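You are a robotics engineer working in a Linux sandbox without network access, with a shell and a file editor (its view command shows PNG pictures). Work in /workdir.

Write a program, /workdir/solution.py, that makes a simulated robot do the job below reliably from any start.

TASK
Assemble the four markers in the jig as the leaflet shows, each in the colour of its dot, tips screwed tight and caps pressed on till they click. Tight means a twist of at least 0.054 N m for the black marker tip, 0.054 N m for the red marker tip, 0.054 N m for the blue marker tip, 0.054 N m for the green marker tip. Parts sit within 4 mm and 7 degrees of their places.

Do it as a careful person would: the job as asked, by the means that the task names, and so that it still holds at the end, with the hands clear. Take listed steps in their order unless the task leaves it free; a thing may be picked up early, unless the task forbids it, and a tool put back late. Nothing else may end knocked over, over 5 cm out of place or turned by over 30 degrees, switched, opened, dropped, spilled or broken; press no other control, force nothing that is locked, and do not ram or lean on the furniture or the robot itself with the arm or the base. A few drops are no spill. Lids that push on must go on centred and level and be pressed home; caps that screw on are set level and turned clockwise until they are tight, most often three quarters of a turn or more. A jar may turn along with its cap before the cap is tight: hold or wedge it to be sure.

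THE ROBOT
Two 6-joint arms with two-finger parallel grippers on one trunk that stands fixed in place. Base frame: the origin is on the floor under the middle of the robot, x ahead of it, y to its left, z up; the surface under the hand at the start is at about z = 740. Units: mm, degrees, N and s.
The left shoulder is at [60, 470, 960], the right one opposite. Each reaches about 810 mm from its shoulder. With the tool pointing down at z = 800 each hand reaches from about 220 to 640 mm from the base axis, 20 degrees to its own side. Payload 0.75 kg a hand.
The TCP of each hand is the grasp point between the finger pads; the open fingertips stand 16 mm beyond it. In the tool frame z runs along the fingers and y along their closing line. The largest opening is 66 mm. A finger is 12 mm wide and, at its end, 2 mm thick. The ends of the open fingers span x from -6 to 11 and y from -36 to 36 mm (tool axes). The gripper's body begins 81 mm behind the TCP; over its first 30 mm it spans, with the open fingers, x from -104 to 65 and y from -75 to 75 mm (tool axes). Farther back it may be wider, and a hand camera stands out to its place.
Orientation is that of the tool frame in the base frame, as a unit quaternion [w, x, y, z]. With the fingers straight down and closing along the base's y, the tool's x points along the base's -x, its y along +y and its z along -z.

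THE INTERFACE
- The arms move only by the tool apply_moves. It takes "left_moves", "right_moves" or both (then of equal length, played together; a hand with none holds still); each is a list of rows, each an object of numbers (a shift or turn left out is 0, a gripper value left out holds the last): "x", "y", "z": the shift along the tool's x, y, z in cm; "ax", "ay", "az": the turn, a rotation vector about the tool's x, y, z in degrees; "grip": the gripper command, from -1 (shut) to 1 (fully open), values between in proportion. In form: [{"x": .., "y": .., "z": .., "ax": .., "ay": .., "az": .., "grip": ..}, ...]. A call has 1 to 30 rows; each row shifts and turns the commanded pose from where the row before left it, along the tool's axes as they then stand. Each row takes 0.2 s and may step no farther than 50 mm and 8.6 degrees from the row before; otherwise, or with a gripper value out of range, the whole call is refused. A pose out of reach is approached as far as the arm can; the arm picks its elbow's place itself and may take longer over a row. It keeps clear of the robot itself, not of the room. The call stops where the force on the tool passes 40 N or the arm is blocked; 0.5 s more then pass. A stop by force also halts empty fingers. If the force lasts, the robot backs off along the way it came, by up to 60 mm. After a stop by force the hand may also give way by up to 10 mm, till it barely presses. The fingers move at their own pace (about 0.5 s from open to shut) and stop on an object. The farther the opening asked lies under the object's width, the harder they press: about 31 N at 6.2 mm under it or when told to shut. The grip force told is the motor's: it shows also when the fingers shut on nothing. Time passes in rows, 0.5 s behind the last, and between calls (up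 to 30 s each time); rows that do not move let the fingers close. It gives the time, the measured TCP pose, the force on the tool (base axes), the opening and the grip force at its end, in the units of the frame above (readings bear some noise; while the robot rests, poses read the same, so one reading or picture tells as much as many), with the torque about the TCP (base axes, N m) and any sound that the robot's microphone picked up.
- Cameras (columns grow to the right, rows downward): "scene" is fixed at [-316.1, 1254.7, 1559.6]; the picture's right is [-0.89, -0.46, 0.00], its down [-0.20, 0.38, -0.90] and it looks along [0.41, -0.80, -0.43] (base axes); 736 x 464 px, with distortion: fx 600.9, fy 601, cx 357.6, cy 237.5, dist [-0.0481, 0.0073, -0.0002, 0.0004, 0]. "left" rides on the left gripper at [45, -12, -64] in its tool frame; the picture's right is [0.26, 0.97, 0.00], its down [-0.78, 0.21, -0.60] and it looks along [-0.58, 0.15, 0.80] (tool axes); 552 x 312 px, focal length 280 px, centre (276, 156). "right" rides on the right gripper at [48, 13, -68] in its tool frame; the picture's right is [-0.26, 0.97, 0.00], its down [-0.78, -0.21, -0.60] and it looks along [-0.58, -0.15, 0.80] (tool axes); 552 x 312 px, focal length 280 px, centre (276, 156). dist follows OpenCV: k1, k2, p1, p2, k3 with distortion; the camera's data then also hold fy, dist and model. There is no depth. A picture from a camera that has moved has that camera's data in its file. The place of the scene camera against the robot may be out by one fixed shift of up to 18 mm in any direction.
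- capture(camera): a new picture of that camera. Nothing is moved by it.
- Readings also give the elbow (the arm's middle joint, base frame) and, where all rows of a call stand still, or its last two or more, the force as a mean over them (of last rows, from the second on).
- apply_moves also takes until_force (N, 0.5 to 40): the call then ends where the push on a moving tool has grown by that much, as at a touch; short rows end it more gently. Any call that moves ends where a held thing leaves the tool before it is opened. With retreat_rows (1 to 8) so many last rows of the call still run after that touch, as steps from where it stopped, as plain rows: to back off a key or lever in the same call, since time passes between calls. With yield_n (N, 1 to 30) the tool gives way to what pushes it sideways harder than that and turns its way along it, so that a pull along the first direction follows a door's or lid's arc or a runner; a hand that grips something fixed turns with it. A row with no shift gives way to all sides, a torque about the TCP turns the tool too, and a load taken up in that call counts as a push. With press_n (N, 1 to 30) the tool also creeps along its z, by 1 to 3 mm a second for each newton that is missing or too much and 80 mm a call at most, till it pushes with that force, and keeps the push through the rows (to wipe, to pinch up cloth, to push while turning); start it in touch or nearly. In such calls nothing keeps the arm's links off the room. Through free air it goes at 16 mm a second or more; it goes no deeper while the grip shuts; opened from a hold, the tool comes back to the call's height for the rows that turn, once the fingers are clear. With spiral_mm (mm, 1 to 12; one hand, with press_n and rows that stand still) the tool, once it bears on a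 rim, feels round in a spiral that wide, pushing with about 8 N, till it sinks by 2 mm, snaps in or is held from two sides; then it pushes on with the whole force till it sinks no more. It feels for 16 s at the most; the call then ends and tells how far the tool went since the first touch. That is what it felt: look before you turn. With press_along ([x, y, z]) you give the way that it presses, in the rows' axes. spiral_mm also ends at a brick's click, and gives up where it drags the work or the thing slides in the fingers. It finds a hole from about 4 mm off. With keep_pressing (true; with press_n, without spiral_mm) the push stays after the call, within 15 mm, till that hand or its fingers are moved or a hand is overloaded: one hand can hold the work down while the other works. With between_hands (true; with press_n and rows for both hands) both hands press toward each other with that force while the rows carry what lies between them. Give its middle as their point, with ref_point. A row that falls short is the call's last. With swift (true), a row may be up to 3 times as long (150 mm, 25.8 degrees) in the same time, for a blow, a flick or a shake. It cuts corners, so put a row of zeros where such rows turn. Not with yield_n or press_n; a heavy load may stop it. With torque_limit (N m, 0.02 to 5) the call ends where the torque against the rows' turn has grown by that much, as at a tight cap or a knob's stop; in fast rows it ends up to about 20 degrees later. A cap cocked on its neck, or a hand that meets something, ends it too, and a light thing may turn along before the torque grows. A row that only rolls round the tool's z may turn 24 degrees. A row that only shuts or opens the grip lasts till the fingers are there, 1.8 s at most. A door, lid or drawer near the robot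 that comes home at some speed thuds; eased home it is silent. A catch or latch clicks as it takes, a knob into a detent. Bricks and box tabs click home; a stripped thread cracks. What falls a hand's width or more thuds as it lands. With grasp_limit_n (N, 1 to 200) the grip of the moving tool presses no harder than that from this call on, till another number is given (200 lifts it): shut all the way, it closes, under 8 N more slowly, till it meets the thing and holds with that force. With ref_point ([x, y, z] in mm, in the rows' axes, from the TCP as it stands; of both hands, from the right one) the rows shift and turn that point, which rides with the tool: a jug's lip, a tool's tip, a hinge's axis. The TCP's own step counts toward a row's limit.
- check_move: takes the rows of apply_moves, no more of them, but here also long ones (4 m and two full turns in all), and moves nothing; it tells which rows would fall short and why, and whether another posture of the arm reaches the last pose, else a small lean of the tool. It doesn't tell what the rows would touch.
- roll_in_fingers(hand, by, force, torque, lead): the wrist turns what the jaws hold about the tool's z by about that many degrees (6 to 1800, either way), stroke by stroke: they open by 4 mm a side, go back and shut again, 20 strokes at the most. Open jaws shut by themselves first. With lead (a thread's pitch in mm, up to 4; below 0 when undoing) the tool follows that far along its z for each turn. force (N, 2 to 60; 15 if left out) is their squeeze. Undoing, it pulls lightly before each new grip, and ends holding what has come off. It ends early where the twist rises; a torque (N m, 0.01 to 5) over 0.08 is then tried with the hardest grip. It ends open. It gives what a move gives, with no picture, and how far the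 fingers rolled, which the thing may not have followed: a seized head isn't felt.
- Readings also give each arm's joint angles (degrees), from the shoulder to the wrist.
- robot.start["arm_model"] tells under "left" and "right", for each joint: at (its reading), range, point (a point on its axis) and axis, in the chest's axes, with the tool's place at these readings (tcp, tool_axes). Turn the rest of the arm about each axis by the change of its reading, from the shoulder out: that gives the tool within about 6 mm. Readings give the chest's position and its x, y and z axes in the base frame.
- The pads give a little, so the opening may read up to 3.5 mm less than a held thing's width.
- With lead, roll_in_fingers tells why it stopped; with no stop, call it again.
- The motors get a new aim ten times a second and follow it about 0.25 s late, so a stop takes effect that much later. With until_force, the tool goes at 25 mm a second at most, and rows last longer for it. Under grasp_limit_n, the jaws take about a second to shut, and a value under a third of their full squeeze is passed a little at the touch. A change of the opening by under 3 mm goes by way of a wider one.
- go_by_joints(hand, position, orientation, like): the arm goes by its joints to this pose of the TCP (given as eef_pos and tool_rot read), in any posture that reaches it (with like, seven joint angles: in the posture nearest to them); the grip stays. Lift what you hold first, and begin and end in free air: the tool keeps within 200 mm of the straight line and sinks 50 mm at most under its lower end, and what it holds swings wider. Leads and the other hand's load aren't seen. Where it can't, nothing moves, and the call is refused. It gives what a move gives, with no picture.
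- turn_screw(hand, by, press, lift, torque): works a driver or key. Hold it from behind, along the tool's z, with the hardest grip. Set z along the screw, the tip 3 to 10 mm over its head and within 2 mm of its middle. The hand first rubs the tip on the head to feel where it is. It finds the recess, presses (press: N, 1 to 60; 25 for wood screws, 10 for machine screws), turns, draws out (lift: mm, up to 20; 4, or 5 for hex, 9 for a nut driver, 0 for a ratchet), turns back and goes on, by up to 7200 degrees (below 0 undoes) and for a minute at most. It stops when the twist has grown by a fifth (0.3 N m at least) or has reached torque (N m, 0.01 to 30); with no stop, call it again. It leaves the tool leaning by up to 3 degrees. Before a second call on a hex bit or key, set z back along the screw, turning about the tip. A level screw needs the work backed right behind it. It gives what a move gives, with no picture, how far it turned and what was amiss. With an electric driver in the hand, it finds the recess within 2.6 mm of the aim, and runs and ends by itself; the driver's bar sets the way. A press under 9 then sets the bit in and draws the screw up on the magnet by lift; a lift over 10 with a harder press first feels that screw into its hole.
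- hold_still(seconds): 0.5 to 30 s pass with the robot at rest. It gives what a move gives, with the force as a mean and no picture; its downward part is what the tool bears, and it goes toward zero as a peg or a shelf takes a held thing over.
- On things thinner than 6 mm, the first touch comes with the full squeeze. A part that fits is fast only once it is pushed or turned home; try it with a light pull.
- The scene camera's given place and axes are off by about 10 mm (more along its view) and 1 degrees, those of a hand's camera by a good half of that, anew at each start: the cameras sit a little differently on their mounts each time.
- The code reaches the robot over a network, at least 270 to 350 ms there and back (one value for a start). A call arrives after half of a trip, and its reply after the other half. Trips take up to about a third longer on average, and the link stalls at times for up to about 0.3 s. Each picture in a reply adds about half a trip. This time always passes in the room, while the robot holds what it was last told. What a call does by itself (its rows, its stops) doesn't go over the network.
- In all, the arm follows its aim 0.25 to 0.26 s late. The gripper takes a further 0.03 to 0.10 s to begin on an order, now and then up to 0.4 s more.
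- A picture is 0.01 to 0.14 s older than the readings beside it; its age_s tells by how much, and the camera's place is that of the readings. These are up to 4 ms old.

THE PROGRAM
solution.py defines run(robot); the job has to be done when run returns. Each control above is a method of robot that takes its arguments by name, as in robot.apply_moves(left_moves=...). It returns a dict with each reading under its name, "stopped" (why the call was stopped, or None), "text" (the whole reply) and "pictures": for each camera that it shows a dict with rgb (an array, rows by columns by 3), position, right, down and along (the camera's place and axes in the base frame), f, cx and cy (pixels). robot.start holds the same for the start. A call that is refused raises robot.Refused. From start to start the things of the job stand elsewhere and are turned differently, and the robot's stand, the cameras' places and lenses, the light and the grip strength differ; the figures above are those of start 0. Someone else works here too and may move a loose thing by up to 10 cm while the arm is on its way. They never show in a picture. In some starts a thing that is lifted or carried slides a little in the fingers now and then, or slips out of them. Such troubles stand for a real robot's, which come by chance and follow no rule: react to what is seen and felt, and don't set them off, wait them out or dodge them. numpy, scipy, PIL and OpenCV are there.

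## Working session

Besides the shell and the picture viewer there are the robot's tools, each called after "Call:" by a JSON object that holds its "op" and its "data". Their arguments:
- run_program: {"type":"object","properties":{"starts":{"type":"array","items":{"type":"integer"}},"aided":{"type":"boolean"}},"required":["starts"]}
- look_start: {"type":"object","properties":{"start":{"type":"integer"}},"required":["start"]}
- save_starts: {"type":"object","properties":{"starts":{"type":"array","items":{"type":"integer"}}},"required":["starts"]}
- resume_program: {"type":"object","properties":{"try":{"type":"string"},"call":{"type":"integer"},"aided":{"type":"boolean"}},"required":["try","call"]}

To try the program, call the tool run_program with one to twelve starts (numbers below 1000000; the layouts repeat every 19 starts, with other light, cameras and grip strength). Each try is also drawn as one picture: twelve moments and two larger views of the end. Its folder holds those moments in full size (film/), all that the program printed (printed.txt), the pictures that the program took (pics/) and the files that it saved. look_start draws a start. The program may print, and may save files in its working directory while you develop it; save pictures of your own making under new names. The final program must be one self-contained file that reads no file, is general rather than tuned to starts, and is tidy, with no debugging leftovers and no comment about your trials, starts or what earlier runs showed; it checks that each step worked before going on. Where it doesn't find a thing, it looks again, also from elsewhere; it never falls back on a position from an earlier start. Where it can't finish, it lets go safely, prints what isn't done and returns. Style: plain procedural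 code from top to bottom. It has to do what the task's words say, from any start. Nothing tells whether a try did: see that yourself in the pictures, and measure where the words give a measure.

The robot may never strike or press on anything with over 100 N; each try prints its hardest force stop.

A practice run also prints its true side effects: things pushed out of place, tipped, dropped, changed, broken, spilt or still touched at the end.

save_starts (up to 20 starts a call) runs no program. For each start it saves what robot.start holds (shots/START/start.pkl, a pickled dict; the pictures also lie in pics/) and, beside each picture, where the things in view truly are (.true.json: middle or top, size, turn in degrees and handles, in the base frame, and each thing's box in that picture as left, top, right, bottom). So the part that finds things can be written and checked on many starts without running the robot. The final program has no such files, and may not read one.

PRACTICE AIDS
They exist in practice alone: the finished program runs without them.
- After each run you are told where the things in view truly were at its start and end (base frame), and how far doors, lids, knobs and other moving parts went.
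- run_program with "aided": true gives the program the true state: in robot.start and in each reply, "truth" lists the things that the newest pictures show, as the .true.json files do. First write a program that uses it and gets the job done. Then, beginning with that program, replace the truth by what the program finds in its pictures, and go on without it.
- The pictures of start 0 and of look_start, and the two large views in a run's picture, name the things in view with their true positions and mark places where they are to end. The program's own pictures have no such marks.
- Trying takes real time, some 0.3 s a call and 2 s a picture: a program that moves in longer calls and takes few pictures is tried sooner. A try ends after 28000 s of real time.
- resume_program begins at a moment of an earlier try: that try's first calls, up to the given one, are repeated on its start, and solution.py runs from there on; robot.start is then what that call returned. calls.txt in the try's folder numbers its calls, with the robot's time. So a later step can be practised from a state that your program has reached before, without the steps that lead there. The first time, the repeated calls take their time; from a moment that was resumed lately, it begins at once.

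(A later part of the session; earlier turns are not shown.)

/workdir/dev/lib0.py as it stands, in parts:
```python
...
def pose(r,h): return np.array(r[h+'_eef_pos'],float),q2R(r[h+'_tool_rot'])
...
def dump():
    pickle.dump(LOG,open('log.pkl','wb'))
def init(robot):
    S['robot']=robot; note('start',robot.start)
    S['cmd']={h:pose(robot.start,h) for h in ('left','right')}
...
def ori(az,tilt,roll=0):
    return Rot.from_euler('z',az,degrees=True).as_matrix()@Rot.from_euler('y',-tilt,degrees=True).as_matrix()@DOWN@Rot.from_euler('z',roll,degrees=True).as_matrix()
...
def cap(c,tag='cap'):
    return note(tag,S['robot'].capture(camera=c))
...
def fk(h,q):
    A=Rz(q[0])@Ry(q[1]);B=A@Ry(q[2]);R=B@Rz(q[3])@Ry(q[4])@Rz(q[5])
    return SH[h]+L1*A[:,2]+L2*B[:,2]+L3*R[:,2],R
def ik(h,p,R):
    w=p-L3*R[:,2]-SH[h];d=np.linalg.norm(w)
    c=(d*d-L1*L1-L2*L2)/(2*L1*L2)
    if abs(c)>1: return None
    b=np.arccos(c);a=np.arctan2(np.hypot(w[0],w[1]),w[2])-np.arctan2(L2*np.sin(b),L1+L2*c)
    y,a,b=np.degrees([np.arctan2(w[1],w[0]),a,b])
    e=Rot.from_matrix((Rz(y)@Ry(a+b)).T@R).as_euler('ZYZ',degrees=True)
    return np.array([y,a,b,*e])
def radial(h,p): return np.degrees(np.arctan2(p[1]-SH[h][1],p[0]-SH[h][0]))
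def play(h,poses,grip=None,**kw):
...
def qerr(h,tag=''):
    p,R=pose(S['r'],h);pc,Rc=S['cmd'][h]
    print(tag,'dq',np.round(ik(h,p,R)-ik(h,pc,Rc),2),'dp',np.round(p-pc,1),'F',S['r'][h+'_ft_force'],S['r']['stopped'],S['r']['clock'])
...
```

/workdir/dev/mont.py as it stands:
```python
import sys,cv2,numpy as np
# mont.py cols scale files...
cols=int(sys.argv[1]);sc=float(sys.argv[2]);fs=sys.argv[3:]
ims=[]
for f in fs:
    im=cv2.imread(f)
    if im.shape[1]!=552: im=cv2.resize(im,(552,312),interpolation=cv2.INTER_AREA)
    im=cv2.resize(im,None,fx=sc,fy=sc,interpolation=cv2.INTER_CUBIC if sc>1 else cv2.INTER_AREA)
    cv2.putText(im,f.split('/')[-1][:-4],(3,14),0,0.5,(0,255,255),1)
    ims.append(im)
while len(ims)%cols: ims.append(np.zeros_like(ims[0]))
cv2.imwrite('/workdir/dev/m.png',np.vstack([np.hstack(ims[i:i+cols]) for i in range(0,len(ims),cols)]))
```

Call:
{"op": "run_program", "data": {"starts": [3,4]}}

```text
start 3: the program ran to its end; ended at 150 s after 50 calls; force stops 0; side effects: none; picture: runs/004_start3/film.png
truly, at the start (base frame, mm): marker jig middle [450.0, 10.0, 761.0], turned -90.0 degrees; black band barrel middle [591.0, 342.0, 779.0], turned 47.0 degrees; black ink core middle [433.0, 349.0, 789.0], turned -94.0 degrees; red band barrel middle [476.0, 374.0, 779.0], turned -110.0 degrees; red ink core middle [427.0, 245.0, 789.0], turned -94.0 degrees; blue band barrel middle [348.0, 178.0, 779.0], turned 29.0 degrees; blue ink core middle [436.0, 401.0, 789.0], turned -94.0 degrees; green band barrel middle [581.0, 281.0, 779.0], turned -43.0 degrees; green ink core middle [430.0, 297.0, 789.0], turned -94.0 degrees; black marker tip middle [551.0, -379.0, 766.0], turned 30.0 degrees; black marker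 cap middle [536.0, 37.0, 760.0], turned 141.0 degrees; red marker tip middle [283.0, -275.0, 766.0], turned 48.0 degrees; red marker cap middle [509.0, -425.0, 760.0], turned -19.0 degrees; blue marker tip middle [300.0, -326.0, 766.0], turned 117.0 degrees; blue marker cap middle [286.0, -216.0, 760.0], turned -20.0 degrees; green marker tip middle [350.0, -170.0, 766.0], turned 40.0 degrees
truly, at the end (base frame, mm): marker jig middle [450.0, 10.0, 761.0], turned -90.0 degrees; black band barrel middle [591.0, 342.0, 779.0], turned 47.0 degrees; black ink core middle [433.0, 349.0, 789.0], turned -94.0 degrees; red band barrel middle [476.0, 374.0, 779.0], turned -110.0 degrees; red ink core middle [427.0, 245.0, 789.0], turned -94.0 degrees; blue band barrel middle [348.0, 178.0, 779.0], turned 29.0 degrees; blue ink core middle [436.0, 401.0, 789.0], turned -94.0 degrees; green band barrel middle [581.0, 281.0, 779.0], turned -43.0 degrees; green ink core middle [430.0, 297.0, 789.0], turned -94.0 degrees; black marker tip middle [551.0, -379.0, 766.0], turned 30.0 degrees; black marker cap middle [536.0, 37.0, 760.0], turned 141.0 degrees; red marker tip middle [283.0, -275.0, 766.0], turned 48.0 degrees; red marker cap middle [509.0, -425.0, 760.0], turned -19.0 degrees; blue marker tip middle [300.0, -326.0, 766.0], turned 117.0 degrees; blue marker cap middle [286.0, -216.0, 760.0], turned -20.0 degrees; green marker tip middle [350.0, -170.0, 766.0], turned 40.0 degrees
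 F [-4.6, -5.4, -2.6] None 55.3
dither 0.6 8 0 dq [-0.01 -0.14 -0.18  0.07  0.29 -0.05] dp [-0.2  0.   2.2] F [-1.1, -0.4, 1.9] None 58.8
dither 0.6 8 0 dq [ 0.04  1.79 -0.5   0.11  0.29  0.07] dp [ -0.5   0.5 -14.9] F [10.3, 10.7, 1.2] None 62.2
dither 0.6 8 0 dq [-0.03 -0.73  0.53  0.09 -0.08 -0.08] dp [-1.1 -1.2  4.1] F [-3.6, -3.8, 0.3] None 65.6
dither 1.0 8 0 dq [ 0.07 -0.16  0.07  0.14  0.02  0.11] dp [-1.   0.6  1.2] F [0.3, 0.8, 2.1] None 69.1
dither 1.0 8 0 dq [-0.06 -0.1   0.03  0.26 -0.15 -0.16] dp [0.1 0.5 1. ] F [3.7, 5.4, 3.3] None 72.5
dither 1.0 8 0 dq [ 0.04  1.29  0.45  0.01 -0.37  0.11] dp [ -1.4  -0.8 -15.1] F [4.7, 4.4, -1.9] None 76.1
dither 1.0 8 0 dq [ 0.14  1.29  0.09 -0.03 -0.12 -0.04] dp [ -1.5   0.3 -13.2] F [3.9, 3.9, -0.9] None 79.5
dither 1.5 8 0 dq [-0.09  1.45  0.12  0.21 -0.14 -0.09] dp [ -0.5  -0.9 -14.9] F [3.7, 2.3, -2.7] None 82.9
dither 1.5 8 0 dq [-0.11  0.26 -0.38  0.16 -0.06 -0.19] dp [ 1.6  0.8 -0.2] F [-4.5, -7.6, -2.2] None 86.5
dither 1.5 8 0 dq [-0.05  0.63  0.12  0.29 -0.1  -0.37] dp [-0.7 -0.1 -6.9] F [4.0, 4.6, 1.3] None 89.9
dither 1.5 8 0 dq [-0.23  1.48 -0.24  0.38  0.14 -0.43] dp [  0.5  -1.  -13.3] F [10.7, 10.1, -0.4] None 93.4
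dither 1.0 14 0 dq [-0.05 -0.02  0.21  0.13 -0.12 -0.11] dp [-0.3 -0.4 -1. ] F [-6.5, -5.5, -2.4] None 98.1
dither 1.0 14 0 dq [ 0.05  0.02  0.14  0.15  0.03 -0.02] dp [-1.2  0.2 -1. ] F [-3.8, -4.0, -2.2] None 102.7
dither 1.0 14 0 dq [ 0.06  1.01 -0.23 -0.02  0.22  0.09] dp [-0.6  0.1 -8.8] F [1.9, 0.9, 0.3] None 107.4
dither 1.0 14 0 dq [ 0.25  1.04 -0.09 -0.07  0.31  0.19] dp [ -2.5   0.6 -10. ] F [2.2, 1.1, -1.3] None 112.0
dither 1.5 14 0 dq [ 0.07  0.82  0.17 -0.04 -0.09 -0.16] dp [-1.  -0.3 -9. ] F [7.3, 7.9, 0.4] None 116.9
dither 1.5 14 0 dq [-0.05 -0.11  0.28  0.19  0.02 -0.24] dp [-0.9 -0.8 -0.6] F [0.8, 1.7, 1.3] None 121.7
dither 1.5 14 0 dq [-0.07 -0.17  0.42  0.39 -0.15 -0.07] dp [-1.2 -0.5 -0.7] F [1.7, 1.9, 0.0] None 126.5
dither 1.5 14 0 dq [-0.02 -0.15  0.12  0.18 -0.04 -0.1 ] dp [-0.5  0.1  0.8] F [5.4, 5.8, 2.3] None 131.4
dither 1.0 14 0.4 dq [-0.06 -0.48  0.49  0.03 -0.14 -0.09] dp [-0.6 -1.3  1.9] F [-7.1, -6.9, -0.8] None 136.1
dither 1.0 14 0.4 dq [-0.12 -0.45  0.52  0.1  -0.1  -0.18] dp [-0.5 -1.8  1.4] F [0.3, -0.3, 0.6] None 140.8
dither 1.0 14 0.4 dq [ 0.    1.01  0.43 -0.05  0.08  0.08] dp [ -1.8  -2.1 -12.6] F [3.5, 3.6, -1.4] None 145.4
dither 1.0 14 0.4 dq [ 0.09 -0.35  0.31  0.05 -0.24  0.05] dp [-1.   0.5  1.8] F [0.4, 1.2, 1.3] None 150.1

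start 4: the program ran to its end; ended at 151 s after 50 calls; force stops 0; side effects: none; picture: runs/004_start4/film.png
truly, at the start (base frame, mm): marker jig middle [507.0, 83.0, 761.0], turned 111.0 degrees; black band barrel middle [619.0, 359.0, 779.0], turned -19.0 degrees; black ink core middle [506.0, 418.0, 789.0], turned -90.0 degrees; red band barrel middle [593.0, 434.0, 779.0], turned -86.0 degrees; red ink core middle [506.0, 314.0, 789.0], turned -90.0 degrees; blue band barrel middle [345.0, 341.0, 779.0], turned -32.0 degrees; blue ink core middle [506.0, 470.0, 789.0], turned -90.0 degrees; green band barrel middle [651.0, 433.0, 779.0], turned 38.0 degrees; green ink core middle [506.0, 366.0, 789.0], turned -90.0 degrees; black marker tip middle [644.0, -333.0, 766.0], turned 87.0 degrees; black marker cap middle [639.0, -30.0, 760.0], turned -53.0 degrees; red marker tip middle [657.0, -386.0, 766.0], turned -86.0 degrees; red marker cap middle [662.0, -170.0, 760.0], turned -55.0 degrees; blue marker tip middle [358.0, -50.0, 766.0], turned -130.0 degrees; blue marker cap middle [327.0, -222.0, 760.0], turned -177.0 degrees; green marker tip middle [348.0, 64.0, 766.0], turned 64.0 degrees
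truly, at the end (base frame, mm): marker jig middle [507.0, 83.0, 761.0], turned 111.0 degrees; black band barrel middle [619.0, 359.0, 779.0], turned -19.0 degrees; black ink core middle [506.0, 418.0, 789.0], turned -90.0 degrees; red band barrel middle [593.0, 434.0, 779.0], turned -86.0 degrees; red ink core middle [506.0, 314.0, 789.0], turned -90.0 degrees; blue band barrel middle [345.0, 341.0, 779.0], turned -32.0 degrees; blue ink core middle [506.0, 470.0, 789.0], turned -90.0 degrees; green band barrel middle [651.0, 433.0, 779.0], turned 38.0 degrees; green ink core middle [506.0, 366.0, 789.0], turned -90.0 degrees; black marker tip middle [644.0, -333.0, 766.0], turned 87.0 degrees; black marker cap middle [639.0, -30.0, 760.0], turned -53.0 degrees; red marker tip middle [657.0, -386.0, 766.0], turned -86.0 degrees; red marker cap middle [662.0, -170.0, 760.0], turned -55.0 degrees; blue marker tip middle [358.0, -50.0, 766.0], turned -130.0 degrees; blue marker cap middle [327.0, -222.0, 760.0], turned -177.0 degrees; green marker tip middle [348.0, 64.0, 766.0], turned 64.0 degrees
2, 4.1, 2.5] None 55.5
dither 0.6 8 0 dq [ 0.04 -0.7   0.31  0.13  0.06  0.34] dp [-1.4 -0.3  5. ] F [-2.3, -3.8, -0.7] None 58.9
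dither 0.6 8 0 dq [-0.11  1.43  0.16  0.2  -0.16 -0.  ] dp [ -0.4  -1.1 -14.9] F [10.4, 9.1, -0.5] None 62.4
dither 0.6 8 0 dq [ 0.01 -0.68  0.56  0.14 -0.21  0.3 ] dp [-1.3 -0.6  3.5] F [-7.8, -7.0, -2.7] None 65.9
dither 1.0 8 0 dq [ 0.04 -0.75  0.47  0.17 -0.06  0.07] dp [-1.7 -0.4  4.6] F [-8.2, -7.9, -0.3] None 69.4
dither 1.0 8 0 dq [-0.04 -0.39  0.48  0.24 -0.32 -0.03] dp [-0.8 -0.3  1.2] F [1.4, 2.7, 1.9] None 72.8
dither 1.0 8 0 dq [-0.    1.12  0.51  0.14 -0.31  0.02] dp [ -1.6  -1.1 -13.9] F [5.7, 6.4, -0.4] None 76.2
dither 1.0 8 0 dq [ 0.01  1.02  0.3   0.11 -0.37 -0.  ] dp [ -0.8  -0.2 -11.6] F [5.1, 6.0, -1.1] None 79.8
dither 1.5 8 0 dq [-0.1   1.23  0.02  0.35 -0.13 -0.18] dp [ -0.4  -0.2 -12.1] F [10.1, 9.9, 0.3] None 83.3
dither 1.5 8 0 dq [-0.09 -0.59  0.21  0.19  0.05  0.08] dp [-0.3 -0.8  4.5] F [-6.3, -7.4, -2.4] None 86.8
dither 1.5 8 0 dq [-0.14 -0.49  0.35  0.3  -0.08 -0.36] dp [-0.4 -1.   2.8] F [-2.3, -2.6, 0.6] None 90.3
dither 1.5 8 0 dq [ 0.05  0.72  0.32  0.31 -0.45  0.19] dp [-1.3  0.8 -8.7] F [9.2, 9.2, 0.4] None 93.9
dither 1.0 14 0 dq [ 0.03 -0.59  0.52  0.18 -0.16  0.31] dp [-1.6 -0.4  2.8] F [-2.7, -3.5, 0.8] None 98.5
dither 1.0 14 0 dq [ 0.02 -0.56  0.29  0.07  0.09  0.34] dp [-1.2 -0.6  3.7] F [-2.4, -3.1, 0.5] None 103.1
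dither 1.0 14 0 dq [ 0.05  1.01  0.4   0.24 -0.15 -0.01] dp [ -2.2  -0.5 -12.3] F [-1.3, -1.1, -4.3] None 107.8
dither 1.0 14 0 dq [ 0.1   0.91  0.12  0.25 -0.02  0.05] dp [-2.   0.5 -9.7] F [3.5, 3.6, -2.1] None 112.5
dither 1.5 14 0 dq [-0.    0.33  0.36  0.16 -0.14  0.23] dp [-1.2 -0.6 -5.3] F [-2.4, -2.5, -2.6] None 117.3
dither 1.5 14 0 dq [ 0.06 -0.48 -0.15  0.23  0.15  0.08] dp [-0.7  1.2  5.5] F [3.6, 3.6, 2.4] None 122.2
dither 1.5 14 0 dq [ 0.02 -0.47  0.62  0.23 -0.38  0.03] dp [-1.4 -0.2  1.2] F [3.2, 3.2, 1.4] None 127.1
dither 1.5 14 0 dq [-0.04 -0.53  0.4   0.31  0.01 -0.16] dp [-1.4 -0.7  2.8] F [-7.1, -7.2, -2.9] None 131.9
dither 1.0 14 0.4 dq [-0.21 -0.88  0.63  0.38 -0.13 -0.4 ] dp [-0.6 -1.9  5. ] F [-0.2, 0.3, 0.2] None 136.7
dither 1.0 14 0.4 dq [-0.16 -0.78  0.56  0.43 -0.3  -0.32] dp [-0.5 -0.9  4.6] F [0.1, -1.0, 1.4] None 141.3
dither 1.0 14 0.4 dq [ 0.03  0.77  0.61  0.03 -0.27  0.04] dp [ -1.8  -1.3 -11. ] F [5.0, 3.8, -1.4] None 146.1
dither 1.0 14 0.4 dq [ 0.01 -0.72  0.43  0.03 -0.36  0.08] dp [-0.3 -0.1  4.8] F [3.4, 3.0, 2.5] None 150.7
```

```bash
cd /workdir; ls runs; cat runs/004*/printed.txt;  cat runs/005*/printed.txt
```

```text
002_start3
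003_start3
004_start3
004_start4
 left t 2.5 p [332.7 397.1 998.1] err [ 2.7 -2.9 -1.9] [-0.68  0.17  0.24] F [8.5, -2.3, 1.4] M [-0.1, -0.26, -0.01] w 66.0 0.1 q [14.5, -13.0, 0.0, 116.1, 0.7, 77.0, 4.5] None []
 dq [ 0.31 -0.7   0.51 -0.35  0.66  0.54] dp [-4.2 -1.6  3.2] F [-8.8, -9.2, -0.7] None 5.0
[46.43209618 45.5922091  54.20815969  0.         65.19963122 -0.        ]
j0 1 dq [ 0.33 -0.41  0.32  0.01 -0.2   0.15] dp [-2.7  1.9  2.3] F [2.7, 3.8, 3.0] None 7.0
   wait dq [ 0.27 -0.31  0.24  0.05 -0.11  0.23] dp [-2.4  1.6  1.7] F [1.4, 2.3, 2.7] None 8.8
j0 -1 dq [-0.04  0.06 -0.12 -0.11 -0.02  0.12] dp [ 0.9 -0.1  0.2] F [-2.2, -3.7, -0.3] None 10.8
   wait dq [-0.02  0.06 -0.11 -0.12 -0.03  0.14] dp [0.8 0.  0.1] F [-3.3, -3.7, -0.3] None 12.6
j1 1 dq [ 0.08  1.78 -0.07  0.01  0.02  0.3 ] dp [ -1.3  -0.1 -17.2] F [10.9, 11.7, 1.2] None 14.7
   wait dq [ 0.1   1.71 -0.12  0.01  0.14  0.31] dp [ -1.5  -0.1 -16.3] F [9.6, 10.1, 0.8] None 16.5
j1 -1 dq [ 0.23 -1.03  0.32 -0.27 -0.11  0.5 ] dp [-1.4  0.6  8.3] F [2.2, 1.2, 4.4] None 18.5
   wait dq [ 0.23 -0.95  0.36 -0.22 -0.12  0.48] dp [-1.6  0.6  7.3] F [1.9, 0.4, 3.4] None 20.4
j2 1 dq [ 0.24 -0.24  0.   -0.3   0.19  0.41] dp [-1.4  0.6  2.2] F [-9.2, -8.5, -2.5] None 22.4
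   wait dq [ 0.18 -0.13 -0.22 -0.1   0.36  0.18] dp [-1.2  0.8  2.3] F [-6.5, -5.4, 0.3] None 24.2
j2 -1 dq [ 0.13 -0.12 -0.6  -0.2   0.26  0.38] dp [0.7 1.7 4.6] F [3.1, 2.6, 2.5] None 26.3
   wait dq [ 0.11 -0.2  -0.28 -0.2   0.03  0.35] dp [0.5 1.2 3.7] F [2.5, 1.9, 1.8] None 28.1
j3 1 dq [ 0.06 -0.09 -0.38  0.23  0.25 -0.03] dp [-0.4  1.5  3. ] F [-2.9, -3.4, 0.2] None 30.2
   wait dq [-0.01 -0.   -0.54  0.3   0.42 -0.12] dp [0.  1.2 2.9] F [-3.5, -3.6, 0.3] None 32.0
j3 -1 dq [ 0.05  0.05 -0.75 -0.54  0.54  0.07] dp [1.8 0.1 3.6] F [-1.3, -2.2, 0.2] None 34.0
   wait dq [ 0.02  0.08 -0.76 -0.38  0.58  0.11] dp [1.6 0.2 3.3] F [-1.6, -1.0, 0.5] None 35.9
j4 1 dq [ 0.04 -0.   -0.53 -0.08  0.81  0.08] dp [-0.4 -0.3  2.5] F [-1.0, -1.9, 1.2] None 37.9
   wait dq [ 0.07  0.06 -0.59 -0.14  0.71  0.13] dp [-0.1  0.2  2.4] F [-1.0, -1.7, 1.8] None 39.8
j4 -1 dq [ 0.04  0.01 -0.25  0.1   0.06  0.09] dp [0.1 1.1 1.4] F [-7.1, -7.8, -1.4] None 42.0
   wait dq [ 0.    0.08 -0.41  0.16  0.25  0.04] dp [0.2 1.  1.5] F [-7.0, -6.4, -0.8] None 43.8
j5 1 dq [ 0.03  0.17 -0.52 -0.16  0.25  0.42] dp [1.  0.8 1.2] F [3.7, 2.8, 2.8] None 46.0
   wait dq [ 0.05  0.16 -0.42 -0.15  0.17  0.32] dp [0.8 0.8 0.8] F [1.8, 2.2, 2.3] None 47.9
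j5 -1 dq [ 0.04  0.22 -0.5  -0.01  0.3  -0.34] dp [0.4 1.  0.6] F [0.0, 0.7, 0.7] None 49.9
   wait dq [ 0.03  0.15 -0.29  0.06  0.11 -0.01] dp [0.2 0.9 0.2] F [0.1, -0.4, 0.1] None 51.8
dither 0.6 8 0 dq [-0.02  0.16  0.35  0.02 -0.03  0.1 ] dp [-0.9 -1.2 -3.7] F [-4.6, -5.4, -2.6] None 55.3
dither 0.6 8 0 dq [-0.01 -0.14 -0.18  0.07  0.29 -0.05] dp [-0.2  0.   2.2] F [-1.1, -0.4, 1.9] None 58.8
dither 0.6 8 0 dq [ 0.04  1.79 -0.5   0.11  0.29  0.07] dp [ -0.5   0.5 -14.9] F [10.3, 10.7, 1.2] None 62.2
dither 0.6 8 0 dq [-0.03 -0.73  0.53  0.09 -0.08 -0.08] dp [-1.1 -1.2  4.1] F [-3.6, -3.8, 0.3] None 65.6
dither 1.0 8 0 dq [ 0.07 -0.16  0.07  0.14  0.02  0.11] dp [-1.   0.6  1.2] F [0.3, 0.8, 2.1] None 69.1
dither 1.0 8 0 dq [-0.06 -0.1   0.03  0.26 -0.15 -0.16] dp [0.1 0.5 1. ] F [3.7, 5.4, 3.3] None 72.5
dither 1.0 8 0 dq [ 0.04  1.29  0.45  0.01 -0.37  0.11] dp [ -1.4  -0.8 -15.1] F [4.7, 4.4, -1.9] None 76.1
dither 1.0 8 0 dq [ 0.14  1.29  0.09 -0.03 -0.12 -0.04] dp [ -1.5   0.3 -13.2] F [3.9, 3.9, -0.9] None 79.5
dither 1.5 8 0 dq [-0.09  1.45  0.12  0.21 -0.14 -0.09] dp [ -0.5  -0.9 -14.9] F [3.7, 2.3, -2.7] None 82.9
dither 1.5 8 0 dq [-0.11  0.26 -0.38  0.16 -0.06 -0.19] dp [ 1.6  0.8 -0.2] F [-4.5, -7.6, -2.2] None 86.5
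dither 1.5 8 0 dq [-0.05  0.63  0.12  0.29 -0.1  -0.37] dp [-0.7 -0.1 -6.9] F [4.0, 4.6, 1.3] None 89.9
dither 1.5 8 0 dq [-0.23  1.48 -0.24  0.38  0.14 -0.43] dp [  0.5  -1.  -13.3] F [10.7, 10.1, -0.4] None 93.4
dither 1.0 14 0 dq [-0.05 -0.02  0.21  0.13 -0.12 -0.11] dp [-0.3 -0.4 -1. ] F [-6.5, -5.5, -2.4] None 98.1
dither 1.0 14 0 dq [ 0.05  0.02  0.14  0.15  0.03 -0.02] dp [-1.2  0.2 -1. ] F [-3.8, -4.0, -2.2] None 102.7
dither 1.0 14 0 dq [ 0.06  1.01 -0.23 -0.02  0.22  0.09] dp [-0.6  0.1 -8.8] F [1.9, 0.9, 0.3] None 107.4
dither 1.0 14 0 dq [ 0.25  1.04 -0.09 -0.07  0.31  0.19] dp [ -2.5   0.6 -10. ] F [2.2, 1.1, -1.3] None 112.0
dither 1.5 14 0 dq [ 0.07  0.82  0.17 -0.04 -0.09 -0.16] dp [-1.  -0.3 -9. ] F [7.3, 7.9, 0.4] None 116.9
dither 1.5 14 0 dq [-0.05 -0.11  0.28  0.19  0.02 -0.24] dp [-0.9 -0.8 -0.6] F [0.8, 1.7, 1.3] None 121.7
dither 1.5 14 0 dq [-0.07 -0.17  0.42  0.39 -0.15 -0.07] dp [-1.2 -0.5 -0.7] F [1.7, 1.9, 0.0] None 126.5
dither 1.5 14 0 dq [-0.02 -0.15  0.12  0.18 -0.04 -0.1 ] dp [-0.5  0.1  0.8] F [5.4, 5.8, 2.3] None 131.4
dither 1.0 14 0.4 dq [-0.06 -0.48  0.49  0.03 -0.14 -0.09] dp [-0.6 -1.3  1.9] F [-7.1, -6.9, -0.8] None 136.1
dither 1.0 14 0.4 dq [-0.12 -0.45  0.52  0.1  -0.1  -0.18] dp [-0.5 -1.8  1.4] F [0.3, -0.3, 0.6] None 140.8
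dither 1.0 14 0.4 dq [ 0.    1.01  0.43 -0.05  0.08  0.08] dp [ -1.8  -2.1 -12.6] F [3.5, 3.6, -1.4] None 145.4
dither 1.0 14 0.4 dq [ 0.09 -0.35  0.31  0.05 -0.24  0.05] dp [-1.   0.5  1.8] F [0.4, 1.2, 1.3] None 150.1
 left t 2.1 p [332.4 397.9 997.6] err [ 2.4 -2.1 -2.4] [-0.16  0.82  0.02] F [7.2, -1.2, 0.5] M [0.01, 0.2, 0.04] w 66.0 0.1 q [14.5, -12.7, 0.0, 115.9, 0.4, 77.6, 4.4] None []
 dq [ 0.05 -1.01 -0.14 -0.04  0.24  0.61] dp [-0.1  0.4 10.6] F [0.1, 0.9, 2.9] None 4.4
[46.43209618 45.5922091  54.20815969  0.         65.19963122 -0.        ]
j0 1 dq [-0.03 -0.26 -0.6   0.37  0.59 -0.16] dp [-0.2  1.1  5.7] F [-1.1, -0.3, 1.6] None 6.5
   wait dq [-0.05 -0.26 -0.52  0.37  0.51 -0.18] dp [-0.1  0.9  5.3] F [-0.7, 0.1, 1.9] None 8.5
j0 -1 dq [-0.4  -0.34 -0.33  0.37  0.3  -0.17] dp [ 2.4 -1.5  5.1] F [-1.0, -1.7, 1.3] None 10.6
   wait dq [-0.37 -0.33 -0.31  0.36  0.26 -0.14] dp [ 2.2 -1.3  4.9] F [-1.7, -1.8, 0.7] None 12.4
j1 1 dq [-0.17  1.79  0.16  0.26 -0.16 -0.19] dp [ -0.3  -1.6 -18.5] F [6.0, 5.6, -2.8] None 14.5
   wait dq [-0.19  1.77  0.1   0.27 -0.08 -0.21] dp [ -0.2  -1.7 -18. ] F [5.5, 5.4, -2.6] None 16.4
j1 -1 dq [-0.05 -0.75  0.18  0.1   0.03  0.  ] dp [-0.2 -0.5  6.3] F [-9.4, -9.3, -2.7] None 18.4
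   wait dq [-0.04 -0.65  0.1   0.09  0.    0.01] dp [ 0.  -0.2  5.8] F [-7.3, -8.9, -0.7] None 20.3
j2 1 dq [-0.05 -0.51  0.54  0.14  0.15  0.14] dp [-1.7 -1.9  1.6] F [-7.0, -6.5, -1.6] None 22.4
   wait dq [-0.01 -0.43  0.32  0.08  0.18  0.19] dp [-1.3 -1.2  2.1] F [-5.0, -4.7, -1.0] None 24.2
j2 -1 dq [-0.11 -0.43 -0.53  0.23  0.11  0.01] dp [1.7 1.2 7.4] F [-0.3, 0.1, 2.5] None 26.4
   wait dq [-0.07 -0.37 -0.57  0.15  0.24  0.07] dp [1.4 1.1 6.9] F [-1.3, -1.3, 1.4] None 28.2
j3 1 dq [-0.11 -0.37 -0.26  0.62  0.37  0.05] dp [-0.6  0.6  4.9] F [2.6, 3.4, 2.2] None 30.3
   wait dq [-0.14 -0.32 -0.27  0.69  0.44 -0.11] dp [-0.7  0.4  4.4] F [0.8, 0.7, 2.1] None 32.2
j3 -1 dq [-0.08 -0.32 -0.12 -0.28  0.29  0.23] dp [ 1.  -1.4  3.6] F [-0.4, -0.9, 1.0] None 34.2
   wait dq [-0.12 -0.31 -0.08  0.13  0.22  0.08] dp [ 0.4 -0.7  3.4] F [-2.2, -2.8, 0.0] None 36.1
j4 1 dq [-0.12 -0.32 -0.05  0.21  0.66  0.05] dp [-0.9 -1.7  2.9] F [-2.2, -2.6, 0.7] None 38.2
   wait dq [-0.1  -0.3  -0.06  0.12  0.44 -0.01] dp [-0.3 -1.2  2.9] F [-1.3, -2.6, 0.9] None 40.1
j4 -1 dq [-0.09 -0.33  0.06  0.16 -0.18 -0.05] dp [0.6 0.1 3. ] F [-3.0, -2.4, -0.8] None 42.2
   wait dq [-0.1  -0.31  0.04  0.21 -0.06 -0.09] dp [ 0.4 -0.1  2.9] F [-1.7, -2.4, 0.4] None 44.0
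j5 1 dq [-0.1  -0.37  0.28  0.28 -0.19  0.52] dp [-0.2 -0.3  2.1] F [0.5, -0.4, 1.1] None 46.0
   wait dq [-0.09 -0.38  0.32  0.28 -0.22  0.53] dp [-0.3 -0.3  2. ] F [0.0, 0.0, -0.1] None 47.9
j5 -1 dq [-0.04 -0.27  0.14  0.12  0.2  -0.1 ] dp [-0.8 -0.8  1.6] F [-7.2, -8.1, -1.3] None 50.0
   wait dq [-0.01 -0.2  -0.01  0.1   0.3   0.08] dp [-0.7 -0.5  1.8] F [-4.2, -4.9, -0.4] None 52.0
dither 0.6 8 0 dq [-0.04 -0.27  0.08  0.01  0.04  0.04] dp [ 0.  -0.5  2.1] F [4.2, 4.1, 2.5] None 55.5
dither 0.6 8 0 dq [ 0.04 -0.7   0.31  0.13  0.06  0.34] dp [-1.4 -0.3  5. ] F [-2.3, -3.8, -0.7] None 58.9
dither 0.6 8 0 dq [-0.11  1.43  0.16  0.2  -0.16 -0.  ] dp [ -0.4  -1.1 -14.9] F [10.4, 9.1, -0.5] None 62.4
dither 0.6 8 0 dq [ 0.01 -0.68  0.56  0.14 -0.21  0.3 ] dp [-1.3 -0.6  3.5] F [-7.8, -7.0, -2.7] None 65.9
dither 1.0 8 0 dq [ 0.04 -0.75  0.47  0.17 -0.06  0.07] dp [-1.7 -0.4  4.6] F [-8.2, -7.9, -0.3] None 69.4
dither 1.0 8 0 dq [-0.04 -0.39  0.48  0.24 -0.32 -0.03] dp [-0.8 -0.3  1.2] F [1.4, 2.7, 1.9] None 72.8
dither 1.0 8 0 dq [-0.    1.12  0.51  0.14 -0.31  0.02] dp [ -1.6  -1.1 -13.9] F [5.7, 6.4, -0.4] None 76.2
dither 1.0 8 0 dq [ 0.01  1.02  0.3   0.11 -0.37 -0.  ] dp [ -0.8  -0.2 -11.6] F [5.1, 6.0, -1.1] None 79.8
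dither 1.5 8 0 dq [-0.1   1.23  0.02  0.35 -0.13 -0.18] dp [ -0.4  -0.2 -12.1] F [10.1, 9.9, 0.3] None 83.3
dither 1.5 8 0 dq [-0.09 -0.59  0.21  0.19  0.05  0.08] dp [-0.3 -0.8  4.5] F [-6.3, -7.4, -2.4] None 86.8
dither 1.5 8 0 dq [-0.14 -0.49  0.35  0.3  -0.08 -0.36] dp [-0.4 -1.   2.8] F [-2.3, -2.6, 0.6] None 90.3
dither 1.5 8 0 dq [ 0.05  0.72  0.32  0.31 -0.45  0.19] dp [-1.3  0.8 -8.7] F [9.2, 9.2, 0.4] None 93.9
dither 1.0 14 0 dq [ 0.03 -0.59  0.52  0.18 -0.16  0.31] dp [-1.6 -0.4  2.8] F [-2.7, -3.5, 0.8] None 98.5
dither 1.0 14 0 dq [ 0.02 -0.56  0.29  0.07  0.09  0.34] dp [-1.2 -0.6  3.7] F [-2.4, -3.1, 0.5] None 103.1
dither 1.0 14 0 dq [ 0.05  1.01  0.4   0.24 -0.15 -0.01] dp [ -2.2  -0.5 -12.3] F [-1.3, -1.1, -4.3] None 107.8
dither 1.0 14 0 dq [ 0.1   0.91  0.12  0.25 -0.02  0.05] dp [-2.   0.5 -9.7] F [3.5, 3.6, -2.1] None 112.5
dither 1.5 14 0 dq [-0.    0.33  0.36  0.16 -0.14  0.23] dp [-1.2 -0.6 -5.3] F [-2.4, -2.5, -2.6] None 117.3
dither 1.5 14 0 dq [ 0.06 -0.48 -0.15  0.23  0.15  0.08] dp [-0.7  1.2  5.5] F [3.6, 3.6, 2.4] None 122.2
dither 1.5 14 0 dq [ 0.02 -0.47  0.62  0.23 -0.38  0.03] dp [-1.4 -0.2  1.2] F [3.2, 3.2, 1.4] None 127.1
dither 1.5 14 0 dq [-0.04 -0.53  0.4   0.31  0.01 -0.16] dp [-1.4 -0.7  2.8] F [-7.1, -7.2, -2.9] None 131.9
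dither 1.0 14 0.4 dq [-0.21 -0.88  0.63  0.38 -0.13 -0.4 ] dp [-0.6 -1.9  5. ] F [-0.2, 0.3, 0.2] None 136.7
dither 1.0 14 0.4 dq [-0.16 -0.78  0.56  0.43 -0.3  -0.32] dp [-0.5 -0.9  4.6] F [0.1, -1.0, 1.4] None 141.3
dither 1.0 14 0.4 dq [ 0.03  0.77  0.61  0.03 -0.27  0.04] dp [ -1.8  -1.3 -11. ] F [5.0, 3.8, -1.4] None 146.1
dither 1.0 14 0.4 dq [ 0.01 -0.72  0.43  0.03 -0.36  0.08] dp [-0.3 -0.1  4.8] F [3.4, 3.0, 2.5] None 150.7cat: 'runs/005*/printed.txt': No such file or directory
```

```bash
cd /workdir; cat >> dev/lib0.py <<'E'
def jac(h,q):
    p,R=fk(h,q);J=np.zeros((6,6))
    for j in range(6):
        d=np.zeros(6);d[j]=1e-3
        p2,R2=fk(h,q+d)
        J[:3,j]=(p2-p)/np.radians(1e-3)/1000;J[3:,j]=Rot.from_matrix(R2@R.T).as_rotvec()/np.radians(1e-3)
    return J
E
cat > dev/an1.py <<'E'
import sys;sys.path.insert(0,'dev')
from lib0 import *
np.set_printoptions(suppress=True,linewidth=200,precision=2)
for f in sys.argv[1:]:
    L=pickle.load(open(f,'rb'));D=[];T=[]
    for i,(t,r) in enumerate(L):
        if t=='cmd':
            h,pc,Rc=r;m=L[i-1][1]
            q=ik(h,*pose(m,h));dq=q-ik(h,pc,Rc)
            tau=jac(h,q).T@np.r_[m[h+'_ft_force'],m[h+'_moment']]
            D.append(dq);T.append(tau)
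            if len(D)<26 and f==sys.argv[1]: print(dq,tau,m['left_eef_pos'],m['left_ft_force'])
    D=np.array(D);T=np.array(T)
    for j in range(6):
        c=np.polyfit(D[:,j],T[:,j],1);print(j,c,np.std(T[:,j]-np.polyval(c,D[:,j])).round(2),np.std(T[:,j]).round(2))
E
python3 dev/an1.py runs/004_start*/log.pkl
```

```text
[ 0.31 -0.7   0.51 -0.35  0.66  0.54] [ 0.04  1.    3.61 -0.05  2.76 -0.02] [332.3, 398.3, 997.9] [6.3, -2.2, 0.4]
[ 0.33 -0.41  0.32  0.01 -0.2   0.15] [ 0.4  -1.58 -1.93  0.07 -0.81 -0.05] [331.9, 398.5, 997.8] [5.8, -2.4, -0.2]
[ 0.27 -0.31  0.24  0.05 -0.11  0.23] [ 0.33 -1.37 -1.35  0.06 -0.41 -0.02] [331.7, 398.4, 997.8] [5.6, -1.6, -0.7]
[-0.04  0.06 -0.12 -0.11 -0.02  0.12] [-0.5   0.16  0.99 -0.12  0.69 -0.02] [331.5, 398.6, 997.8] [7.0, -1.7, -0.6]
[-0.02  0.06 -0.11 -0.12 -0.03  0.14] [-0.1   0.13  1.12  0.02  0.78  0.02] [331.2, 398.7, 997.7] [5.5, -2.2, -0.3]
[ 0.08  1.78 -0.07  0.01  0.02  0.3 ] [ 0.1  -1.19 -4.24  0.06 -2.92 -0.01] [330.8, 399.0, 997.7] [5.6, -1.8, -0.8]
[ 0.1   1.71 -0.12  0.01  0.14  0.31] [-0.02 -0.89 -3.6   0.07 -2.54  0.03] [330.6, 399.1, 997.7] [4.3, -1.4, -0.8]
[ 0.23 -1.03  0.32 -0.27 -0.11  0.5 ] [-0.4  -2.33 -1.9  -0.1  -0.49 -0.03] [330.5, 399.2, 997.8] [3.8, -0.4, 0.1]
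[ 0.23 -0.95  0.36 -0.22 -0.12  0.48] [-0.63 -1.69 -1.31 -0.17 -0.22  0.02] [330.4, 399.3, 997.8] [2.9, -1.5, -1.0]
[ 0.24 -0.24  0.   -0.3   0.19  0.41] [0.47 1.55 3.69 0.18 2.33 0.01] [330.3, 399.3, 997.9] [3.0, -1.8, -0.2]
[ 0.18 -0.13 -0.22 -0.1   0.36  0.18] [ 0.57  0.11  1.97  0.1   1.65 -0.02] [330.1, 399.2, 997.7] [3.1, -1.4, -0.7]
[ 0.13 -0.12 -0.6  -0.2   0.26  0.38] [-0.26 -1.53 -1.85 -0.05 -0.92  0.01] [330.0, 399.2, 997.8] [3.7, -0.5, 0.1]
[ 0.11 -0.2  -0.28 -0.2   0.03  0.35] [-0.29 -1.08 -1.35 -0.04 -0.67  0.02] [329.9, 399.3, 997.8] [5.3, -0.1, -0.1]
[ 0.06 -0.09 -0.38  0.23  0.25 -0.03] [-0.15 -0.03  0.97  0.02  0.81  0.04] [329.7, 399.3, 997.8] [4.1, -2.6, -0.5]
[-0.01 -0.   -0.54  0.3   0.42 -0.12] [ 0.03 -0.09  1.05  0.1   0.9   0.03] [329.6, 399.3, 997.9] [4.2, -1.1, 0.1]
[ 0.05  0.05 -0.75 -0.54  0.54  0.07] [-0.31 -0.1   0.48 -0.19  0.42 -0.04] [329.6, 399.4, 998.0] [3.8, 0.4, -0.2]
[ 0.02  0.08 -0.76 -0.38  0.58  0.11] [ 0.26 -0.24  0.26  0.02  0.32 -0.02] [329.5, 399.4, 998.1] [3.5, -0.9, 0.9]
[ 0.04 -0.   -0.53 -0.08  0.81  0.08] [-0.34 -0.36  0.34 -0.08  0.6   0.02] [329.5, 399.5, 998.2] [2.8, -0.3, -0.1]
[ 0.07  0.06 -0.59 -0.14  0.71  0.13] [-0.25 -0.73  0.08 -0.08  0.52  0.  ] [329.5, 399.4, 998.2] [2.4, -0.2, 0.4]
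[ 0.04  0.01 -0.25  0.1   0.06  0.09] [-0.11  0.89  2.84 -0.11  1.9  -0.03] [329.5, 399.4, 998.3] [1.3, -0.3, -0.7]
[ 0.    0.08 -0.41  0.16  0.25  0.04] [0.37 0.48 2.33 0.1  1.63 0.  ] [329.5, 399.4, 998.4] [2.8, 0.3, -0.5]
[ 0.03  0.17 -0.52 -0.16  0.25  0.42] [-0.44 -1.49 -1.85 -0.1  -0.8   0.02] [329.6, 399.4, 998.5] [2.3, -1.2, -0.1]
[ 0.05  0.16 -0.42 -0.15  0.17  0.32] [ 0.1  -1.2  -1.3   0.02 -0.48  0.01] [329.6, 399.6, 998.6] [2.0, 0.0, -0.3]
[ 0.04  0.22 -0.5  -0.01  0.3  -0.34] [ 0.31 -0.5  -0.45  0.11 -0.22 -0.03] [329.6, 399.6, 998.6] [2.5, -0.5, 0.6]
[ 0.03  0.15 -0.29  0.06  0.11 -0.01] [-0.18 -0.14 -0.07 -0.05 -0.05 -0.01] [329.6, 399.6, 998.7] [1.3, 0.2, -0.3]
0 [ 0.5  -0.07] 0.34 0.35
1 [ 0.21 -0.28] 0.97 0.98
2 [ 0.33 -0.21] 1.95 1.96
3 [ 0.11 -0.01] 0.1 0.1
4 [ 1.27 -0.18] 1.27 1.31
5 [-0.  0.] 0.02 0.02
0 [ 0.46 -0.03] 0.27 0.28
1 [0.33 0.04] 0.91 0.94
2 [1.07 0.01] 1.77 1.8
3 [ 0.21 -0.04] 0.09 0.09
4 [1.53 0.11] 1.17 1.24
5 [-0.01  0.01] 0.02 0.02
```

```bash
cd /workdir; cat dev/lib0.py > solution.py; cat >> solution.py <<'E'
np.set_printoptions(suppress=True,linewidth=200)
def run(robot):
    init(robot)
    try:
        for h,s in (('right',-1),('left',1)):
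            o='left' if h=='right' else 'right'
            play(o,[(np.array([300,-s*480,1050.]),ori(0,0))])
            for g in (1,0.3,-0.35,-1):
                play(h,[(np.array([300,s*480,1050.]),ori(0,0))]*4,grip=g);cap(h,'fing')
            for (x,y,z,t,daz) in [(300,480,1050,0,0),(450,450,1050,0,0),(300,250,1050,0,0),(450,250,1050,0,0),(280,100,1050,0,0),(400,60,1040,15,0),(400,60,980,10,0),(400,60,920,5,0),(400,60,890,0,0),(400,60,890,0,40),(400,60,890,0,-40),(400,60,890,0,-90),(400,60,890,0,0),(400,60,920,5,0),(450,0,920,25,0),(400,60,890,25,0),(350,120,890,20,0),(350,120,890,0,0),(280,250,890,0,0),(330,400,890,0,0),(450,400,890,0,0),(530,350,890,0,0),(450,250,890,0,0)]:
                p=np.array([x,s*y,z],float);R=ori(radial(h,p)+daz,t)
                q=ik(h,p,R)
                if q is None or q[2]<20: print('skip',x,y,z);continue
                play(h,[(p,R)]*2,grip=1);qerr(h);cap(h)
    finally:
        dump()
        print('.'*3000)
E
```

```text
(no output)
```

Call:
{"op": "run_program", "data": {"starts": [3,7,15], "aided": true}}

```text
start 3: the program ran to its end; ended at 134 s after 110 calls; force stops 0; side effects: none; picture: runs/005_start3/film.png
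truly, at the start (base frame, mm): marker jig middle [450.0, 10.0, 761.0], turned -90.0 degrees; black band barrel middle [591.0, 342.0, 779.0], turned 47.0 degrees; black ink core middle [433.0, 349.0, 789.0], turned -94.0 degrees; red band barrel middle [476.0, 374.0, 779.0], turned -110.0 degrees; red ink core middle [427.0, 245.0, 789.0], turned -94.0 degrees; blue band barrel middle [348.0, 178.0, 779.0], turned 29.0 degrees; blue ink core middle [436.0, 401.0, 789.0], turned -94.0 degrees; green band barrel middle [581.0, 281.0, 779.0], turned -43.0 degrees; green ink core middle [430.0, 297.0, 789.0], turned -94.0 degrees; black marker tip middle [551.0, -379.0, 766.0], turned 30.0 degrees; black marker cap middle [536.0, 37.0, 760.0], turned 141.0 degrees; red marker tip middle [283.0, -275.0, 766.0], turned 48.0 degrees; red marker cap middle [509.0, -425.0, 760.0], turned -19.0 degrees; blue marker tip middle [300.0, -326.0, 766.0], turned 117.0 degrees; blue marker cap middle [286.0, -216.0, 760.0], turned -20.0 degrees; green marker tip middle [350.0, -170.0, 766.0], turned 40.0 degrees
truly, at the end (base frame, mm): marker jig middle [450.0, 10.0, 761.0], turned -90.0 degrees; black band barrel middle [591.0, 342.0, 779.0], turned 47.0 degrees; black ink core middle [433.0, 349.0, 789.0], turned -94.0 degrees; red band barrel middle [476.0, 374.0, 779.0], turned -110.0 degrees; red ink core middle [427.0, 245.0, 789.0], turned -94.0 degrees; blue band barrel middle [348.0, 178.0, 779.0], turned 29.0 degrees; blue ink core middle [436.0, 401.0, 789.0], turned -94.0 degrees; green band barrel middle [581.0, 281.0, 779.0], turned -43.0 degrees; green ink core middle [430.0, 297.0, 789.0], turned -94.0 degrees; black marker tip middle [551.0, -379.0, 766.0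], turned 30.0 degrees; black marker cap middle [536.0, 37.0, 760.0], turned 141.0 degrees; red marker tip middle [283.0, -275.0, 766.0], turned 48.0 degrees; red marker cap middle [509.0, -425.0, 760.0], turned -19.0 degrees; blue marker tip middle [300.0, -326.0, 766.0], turned 117.0 degrees; blue marker cap middle [286.0, -216.0, 760.0], turned -20.0 degrees; green marker tip middle [350.0, -170.0, 766.0], turned 40.0 degrees
...............................................................................................................................................................................................................................................................................................................................................................................................................................................................................................................................................................................................................................................................................................................................................................................................................................................................................................................................................................................................................................................................................................................................................................................................................................................................................................................................................................................................................................................................................................................................................................................................................................................................................................................................................................................................................................................................................................................................................................................................................................................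....................................................................................................................................................................................................................................................................................................................................................................................................................................................................................................................................................

start 7: the program ran to its end; ended at 136 s after 110 calls; force stops 0; side effects: none; picture: runs/005_start7/film.png
truly, at the start (base frame, mm): marker jig middle [429.0, 33.0, 761.0], turned -87.0 degrees; black band barrel middle [609.0, 32.0, 779.0], turned -104.0 degrees; black ink core middle [621.0, 374.0, 789.0], turned -92.0 degrees; red band barrel middle [458.0, 361.0, 779.0], turned 37.0 degrees; red ink core middle [617.0, 270.0, 789.0], turned -92.0 degrees; blue band barrel middle [399.0, 386.0, 779.0], turned -52.0 degrees; blue ink core middle [623.0, 426.0, 789.0], turned -92.0 degrees; green band barrel middle [491.0, 284.0, 779.0], turned 91.0 degrees; green ink core middle [619.0, 322.0, 789.0], turned -92.0 degrees; black marker tip middle [600.0, -72.0, 766.0], turned 78.0 degrees; black marker cap middle [393.0, -359.0, 760.0], turned 132.0 degrees; red marker tip middle [599.0, -207.0, 766.0], turned 124.0 degrees; red marker cap middle [646.0, -152.0, 760.0], turned 111.0 degrees; blue marker tip middle [347.0, -308.0, 766.0], turned 86.0 degrees; blue marker cap middle [620.0, -363.0, 760.0], turned 42.0 degrees; green marker tip middle [667.0, -404.0, 766.0], turned -171.0 degrees
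truly, at the end (base frame, mm): marker jig middle [429.0, 33.0, 761.0], turned -87.0 degrees; black band barrel middle [609.0, 32.0, 779.0], turned -104.0 degrees; black ink core middle [621.0, 374.0, 789.0], turned -92.0 degrees; red band barrel middle [458.0, 361.0, 779.0], turned 37.0 degrees; red ink core middle [617.0, 270.0, 789.0], turned -92.0 degrees; blue band barrel middle [399.0, 386.0, 779.0], turned -52.0 degrees; blue ink core middle [623.0, 426.0, 789.0], turned -92.0 degrees; green band barrel middle [491.0, 284.0, 779.0], turned 91.0 degrees; green ink core middle [619.0, 322.0, 789.0], turned -92.0 degrees; black marker tip middle [600.0, -72.0, 766.0], turned 78.0 degrees; black marker cap middle [393.0, -359.0, 760.0], turned 132.0 degrees; red marker cap middle [646.0, -152.0, 760.0], turned 111.0 degrees; blue marker tip middle [347.0, -308.0, 766.0], turned 86.0 degrees; blue marker cap middle [620.0, -363.0, 760.0], turned 42.0 degrees; green marker tip middle [667.0, -404.0, 766.0], turned -171.0 degrees; green marker cap middle [501.0, -474.0, 760.0], turned 63.0 degrees
.................................................................................................................................................................................................................................................................................................................................................................................................................................................................................................................................................................................................................................................................................................................................................................................................................................................................................................................................................................................................................................................................................................................................................................................................................................................................................................................................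..................................................................................................................................................................................................................................................................................................................................................................................................................................................................................................................................................................................................................................................................................................................................................................................................................................................................................................................................................................................................................................................................................................................................................................................................................................................................

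start 15: the program ran to its end; ended at 137 s after 110 calls; force stops 0; side effects: none; picture: runs/005_start15/film.png
truly, at the start (base frame, mm): marker jig middle [450.0, -40.0, 761.0], turned -90.0 degrees; black band barrel middle [349.0, 214.0, 779.0], turned 85.0 degrees; black ink core middle [466.0, 289.0, 789.0], turned -90.0 degrees; red band barrel middle [603.0, 320.0, 779.0], turned -18.0 degrees; red ink core middle [467.0, 185.0, 789.0], turned -90.0 degrees; blue band barrel middle [550.0, 380.0, 779.0], turned -69.0 degrees; blue ink core middle [466.0, 341.0, 789.0], turned -90.0 degrees; green band barrel middle [279.0, 21.0, 779.0], turned -102.0 degrees; green ink core middle [467.0, 237.0, 789.0], turned -90.0 degrees; black marker tip middle [365.0, -444.0, 766.0], turned 17.0 degrees; black marker cap middle [299.0, -152.0, 760.0], turned 177.0 degrees; red marker tip middle [652.0, -197.0, 766.0], turned 127.0 degrees; red marker cap middle [566.0, -540.0, 760.0], turned 146.0 degrees; blue marker tip middle [557.0, -235.0, 766.0], turned -85.0 degrees; blue marker cap middle [536.0, 18.0, 760.0], turned 131.0 degrees; green marker tip middle [317.0, -371.0, 766.0], turned -168.0 degrees
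truly, at the end (base frame, mm): marker jig middle [450.0, -40.0, 761.0], turned -90.0 degrees; black band barrel middle [349.0, 214.0, 779.0], turned 85.0 degrees; black ink core middle [466.0, 289.0, 789.0], turned -90.0 degrees; red band barrel middle [603.0, 320.0, 779.0], turned -18.0 degrees; red ink core middle [467.0, 185.0, 789.0], turned -90.0 degrees; blue band barrel middle [550.0, 380.0, 779.0], turned -69.0 degrees; blue ink core middle [466.0, 341.0, 789.0], turned -90.0 degrees; green band barrel middle [279.0, 21.0, 779.0], turned -102.0 degrees; green ink core middle [467.0, 237.0, 789.0], turned -90.0 degrees; black marker tip middle [365.0, -444.0, 766.0], turned 17.0 degrees; black marker cap middle [299.0, -152.0, 760.0], turned 177.0 degrees; red marker cap middle [566.0, -540.0, 760.0], turned 146.0 degrees; blue marker tip middle [557.0, -235.0, 766.0], turned -85.0 degrees; blue marker cap middle [536.0, 18.0, 760.0], turned 131.0 degrees; green marker tip middle [317.0, -371.0, 766.0], turned -168.0 degrees; green marker cap middle [605.0, -185.0, 760.0], turned -168.0 degrees
............................................................................................................................................................................................................................................................................................................................................................................................................................................................................................................................................................................................................................................................................................................................................................................................................................................................................................................................................................................................................................................................................................................................................................................................................................................................................................................................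.......................................................................................................................................................................................................................................................................................................................................................................................................................................................................................................................................................................................................................................................................................................................................................................................................................................................................................................................................................................................................................................................................................................................................................................................................................................................................
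```

```bash
cd /workdir; ls runs; ls runs/005_start3/pics/*.png | xargs -n1 basename | tr '\n' ' '
```

```text
002_start3
003_start3
004_start3
004_start4
005_start15
005_start3
005_start7
000_left.png 000_right.png 000_scene.png 004_right.png 006_right.png 008_right.png 011_right.png 013_right.png 016_right.png 018_right.png 021_right.png 023_right.png 026_right.png 028_right.png 030_right.png 033_right.png 035_right.png 038_right.png 040_right.png 043_right.png 045_right.png 047_right.png 050_right.png 052_right.png 054_right.png 057_right.png 059_right.png 061_right.png 064_right.png 066_right.png 070_left.png 072_left.png 075_left.png 077_left.png 079_left.png 082_left.png 084_left.png 087_left.png 089_left.png 092_left.png 094_left.png 096_left.png 099_left.png 101_left.png 104_left.png 106_left.png 109_left.png 111_left.png 113_left.png 116_left.png 118_left.png 120_left.png 123_left.png 125_left.png 127_left.png 130_left.png 132_left.png 
```

```bash
cd /workdir; P=runs/005_start15/pics; python3 dev/mont.py 3 1 $P/013_right.png $P/018_right.png $P/026_right.png $P/030_right.png $P/035_right.png $P/047_right.png $P/079_left.png $P/087_left.png $P/096_left.png $P/104_left.png $P/123_left.png $P/130_left.png
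```

```text
(no output)
```

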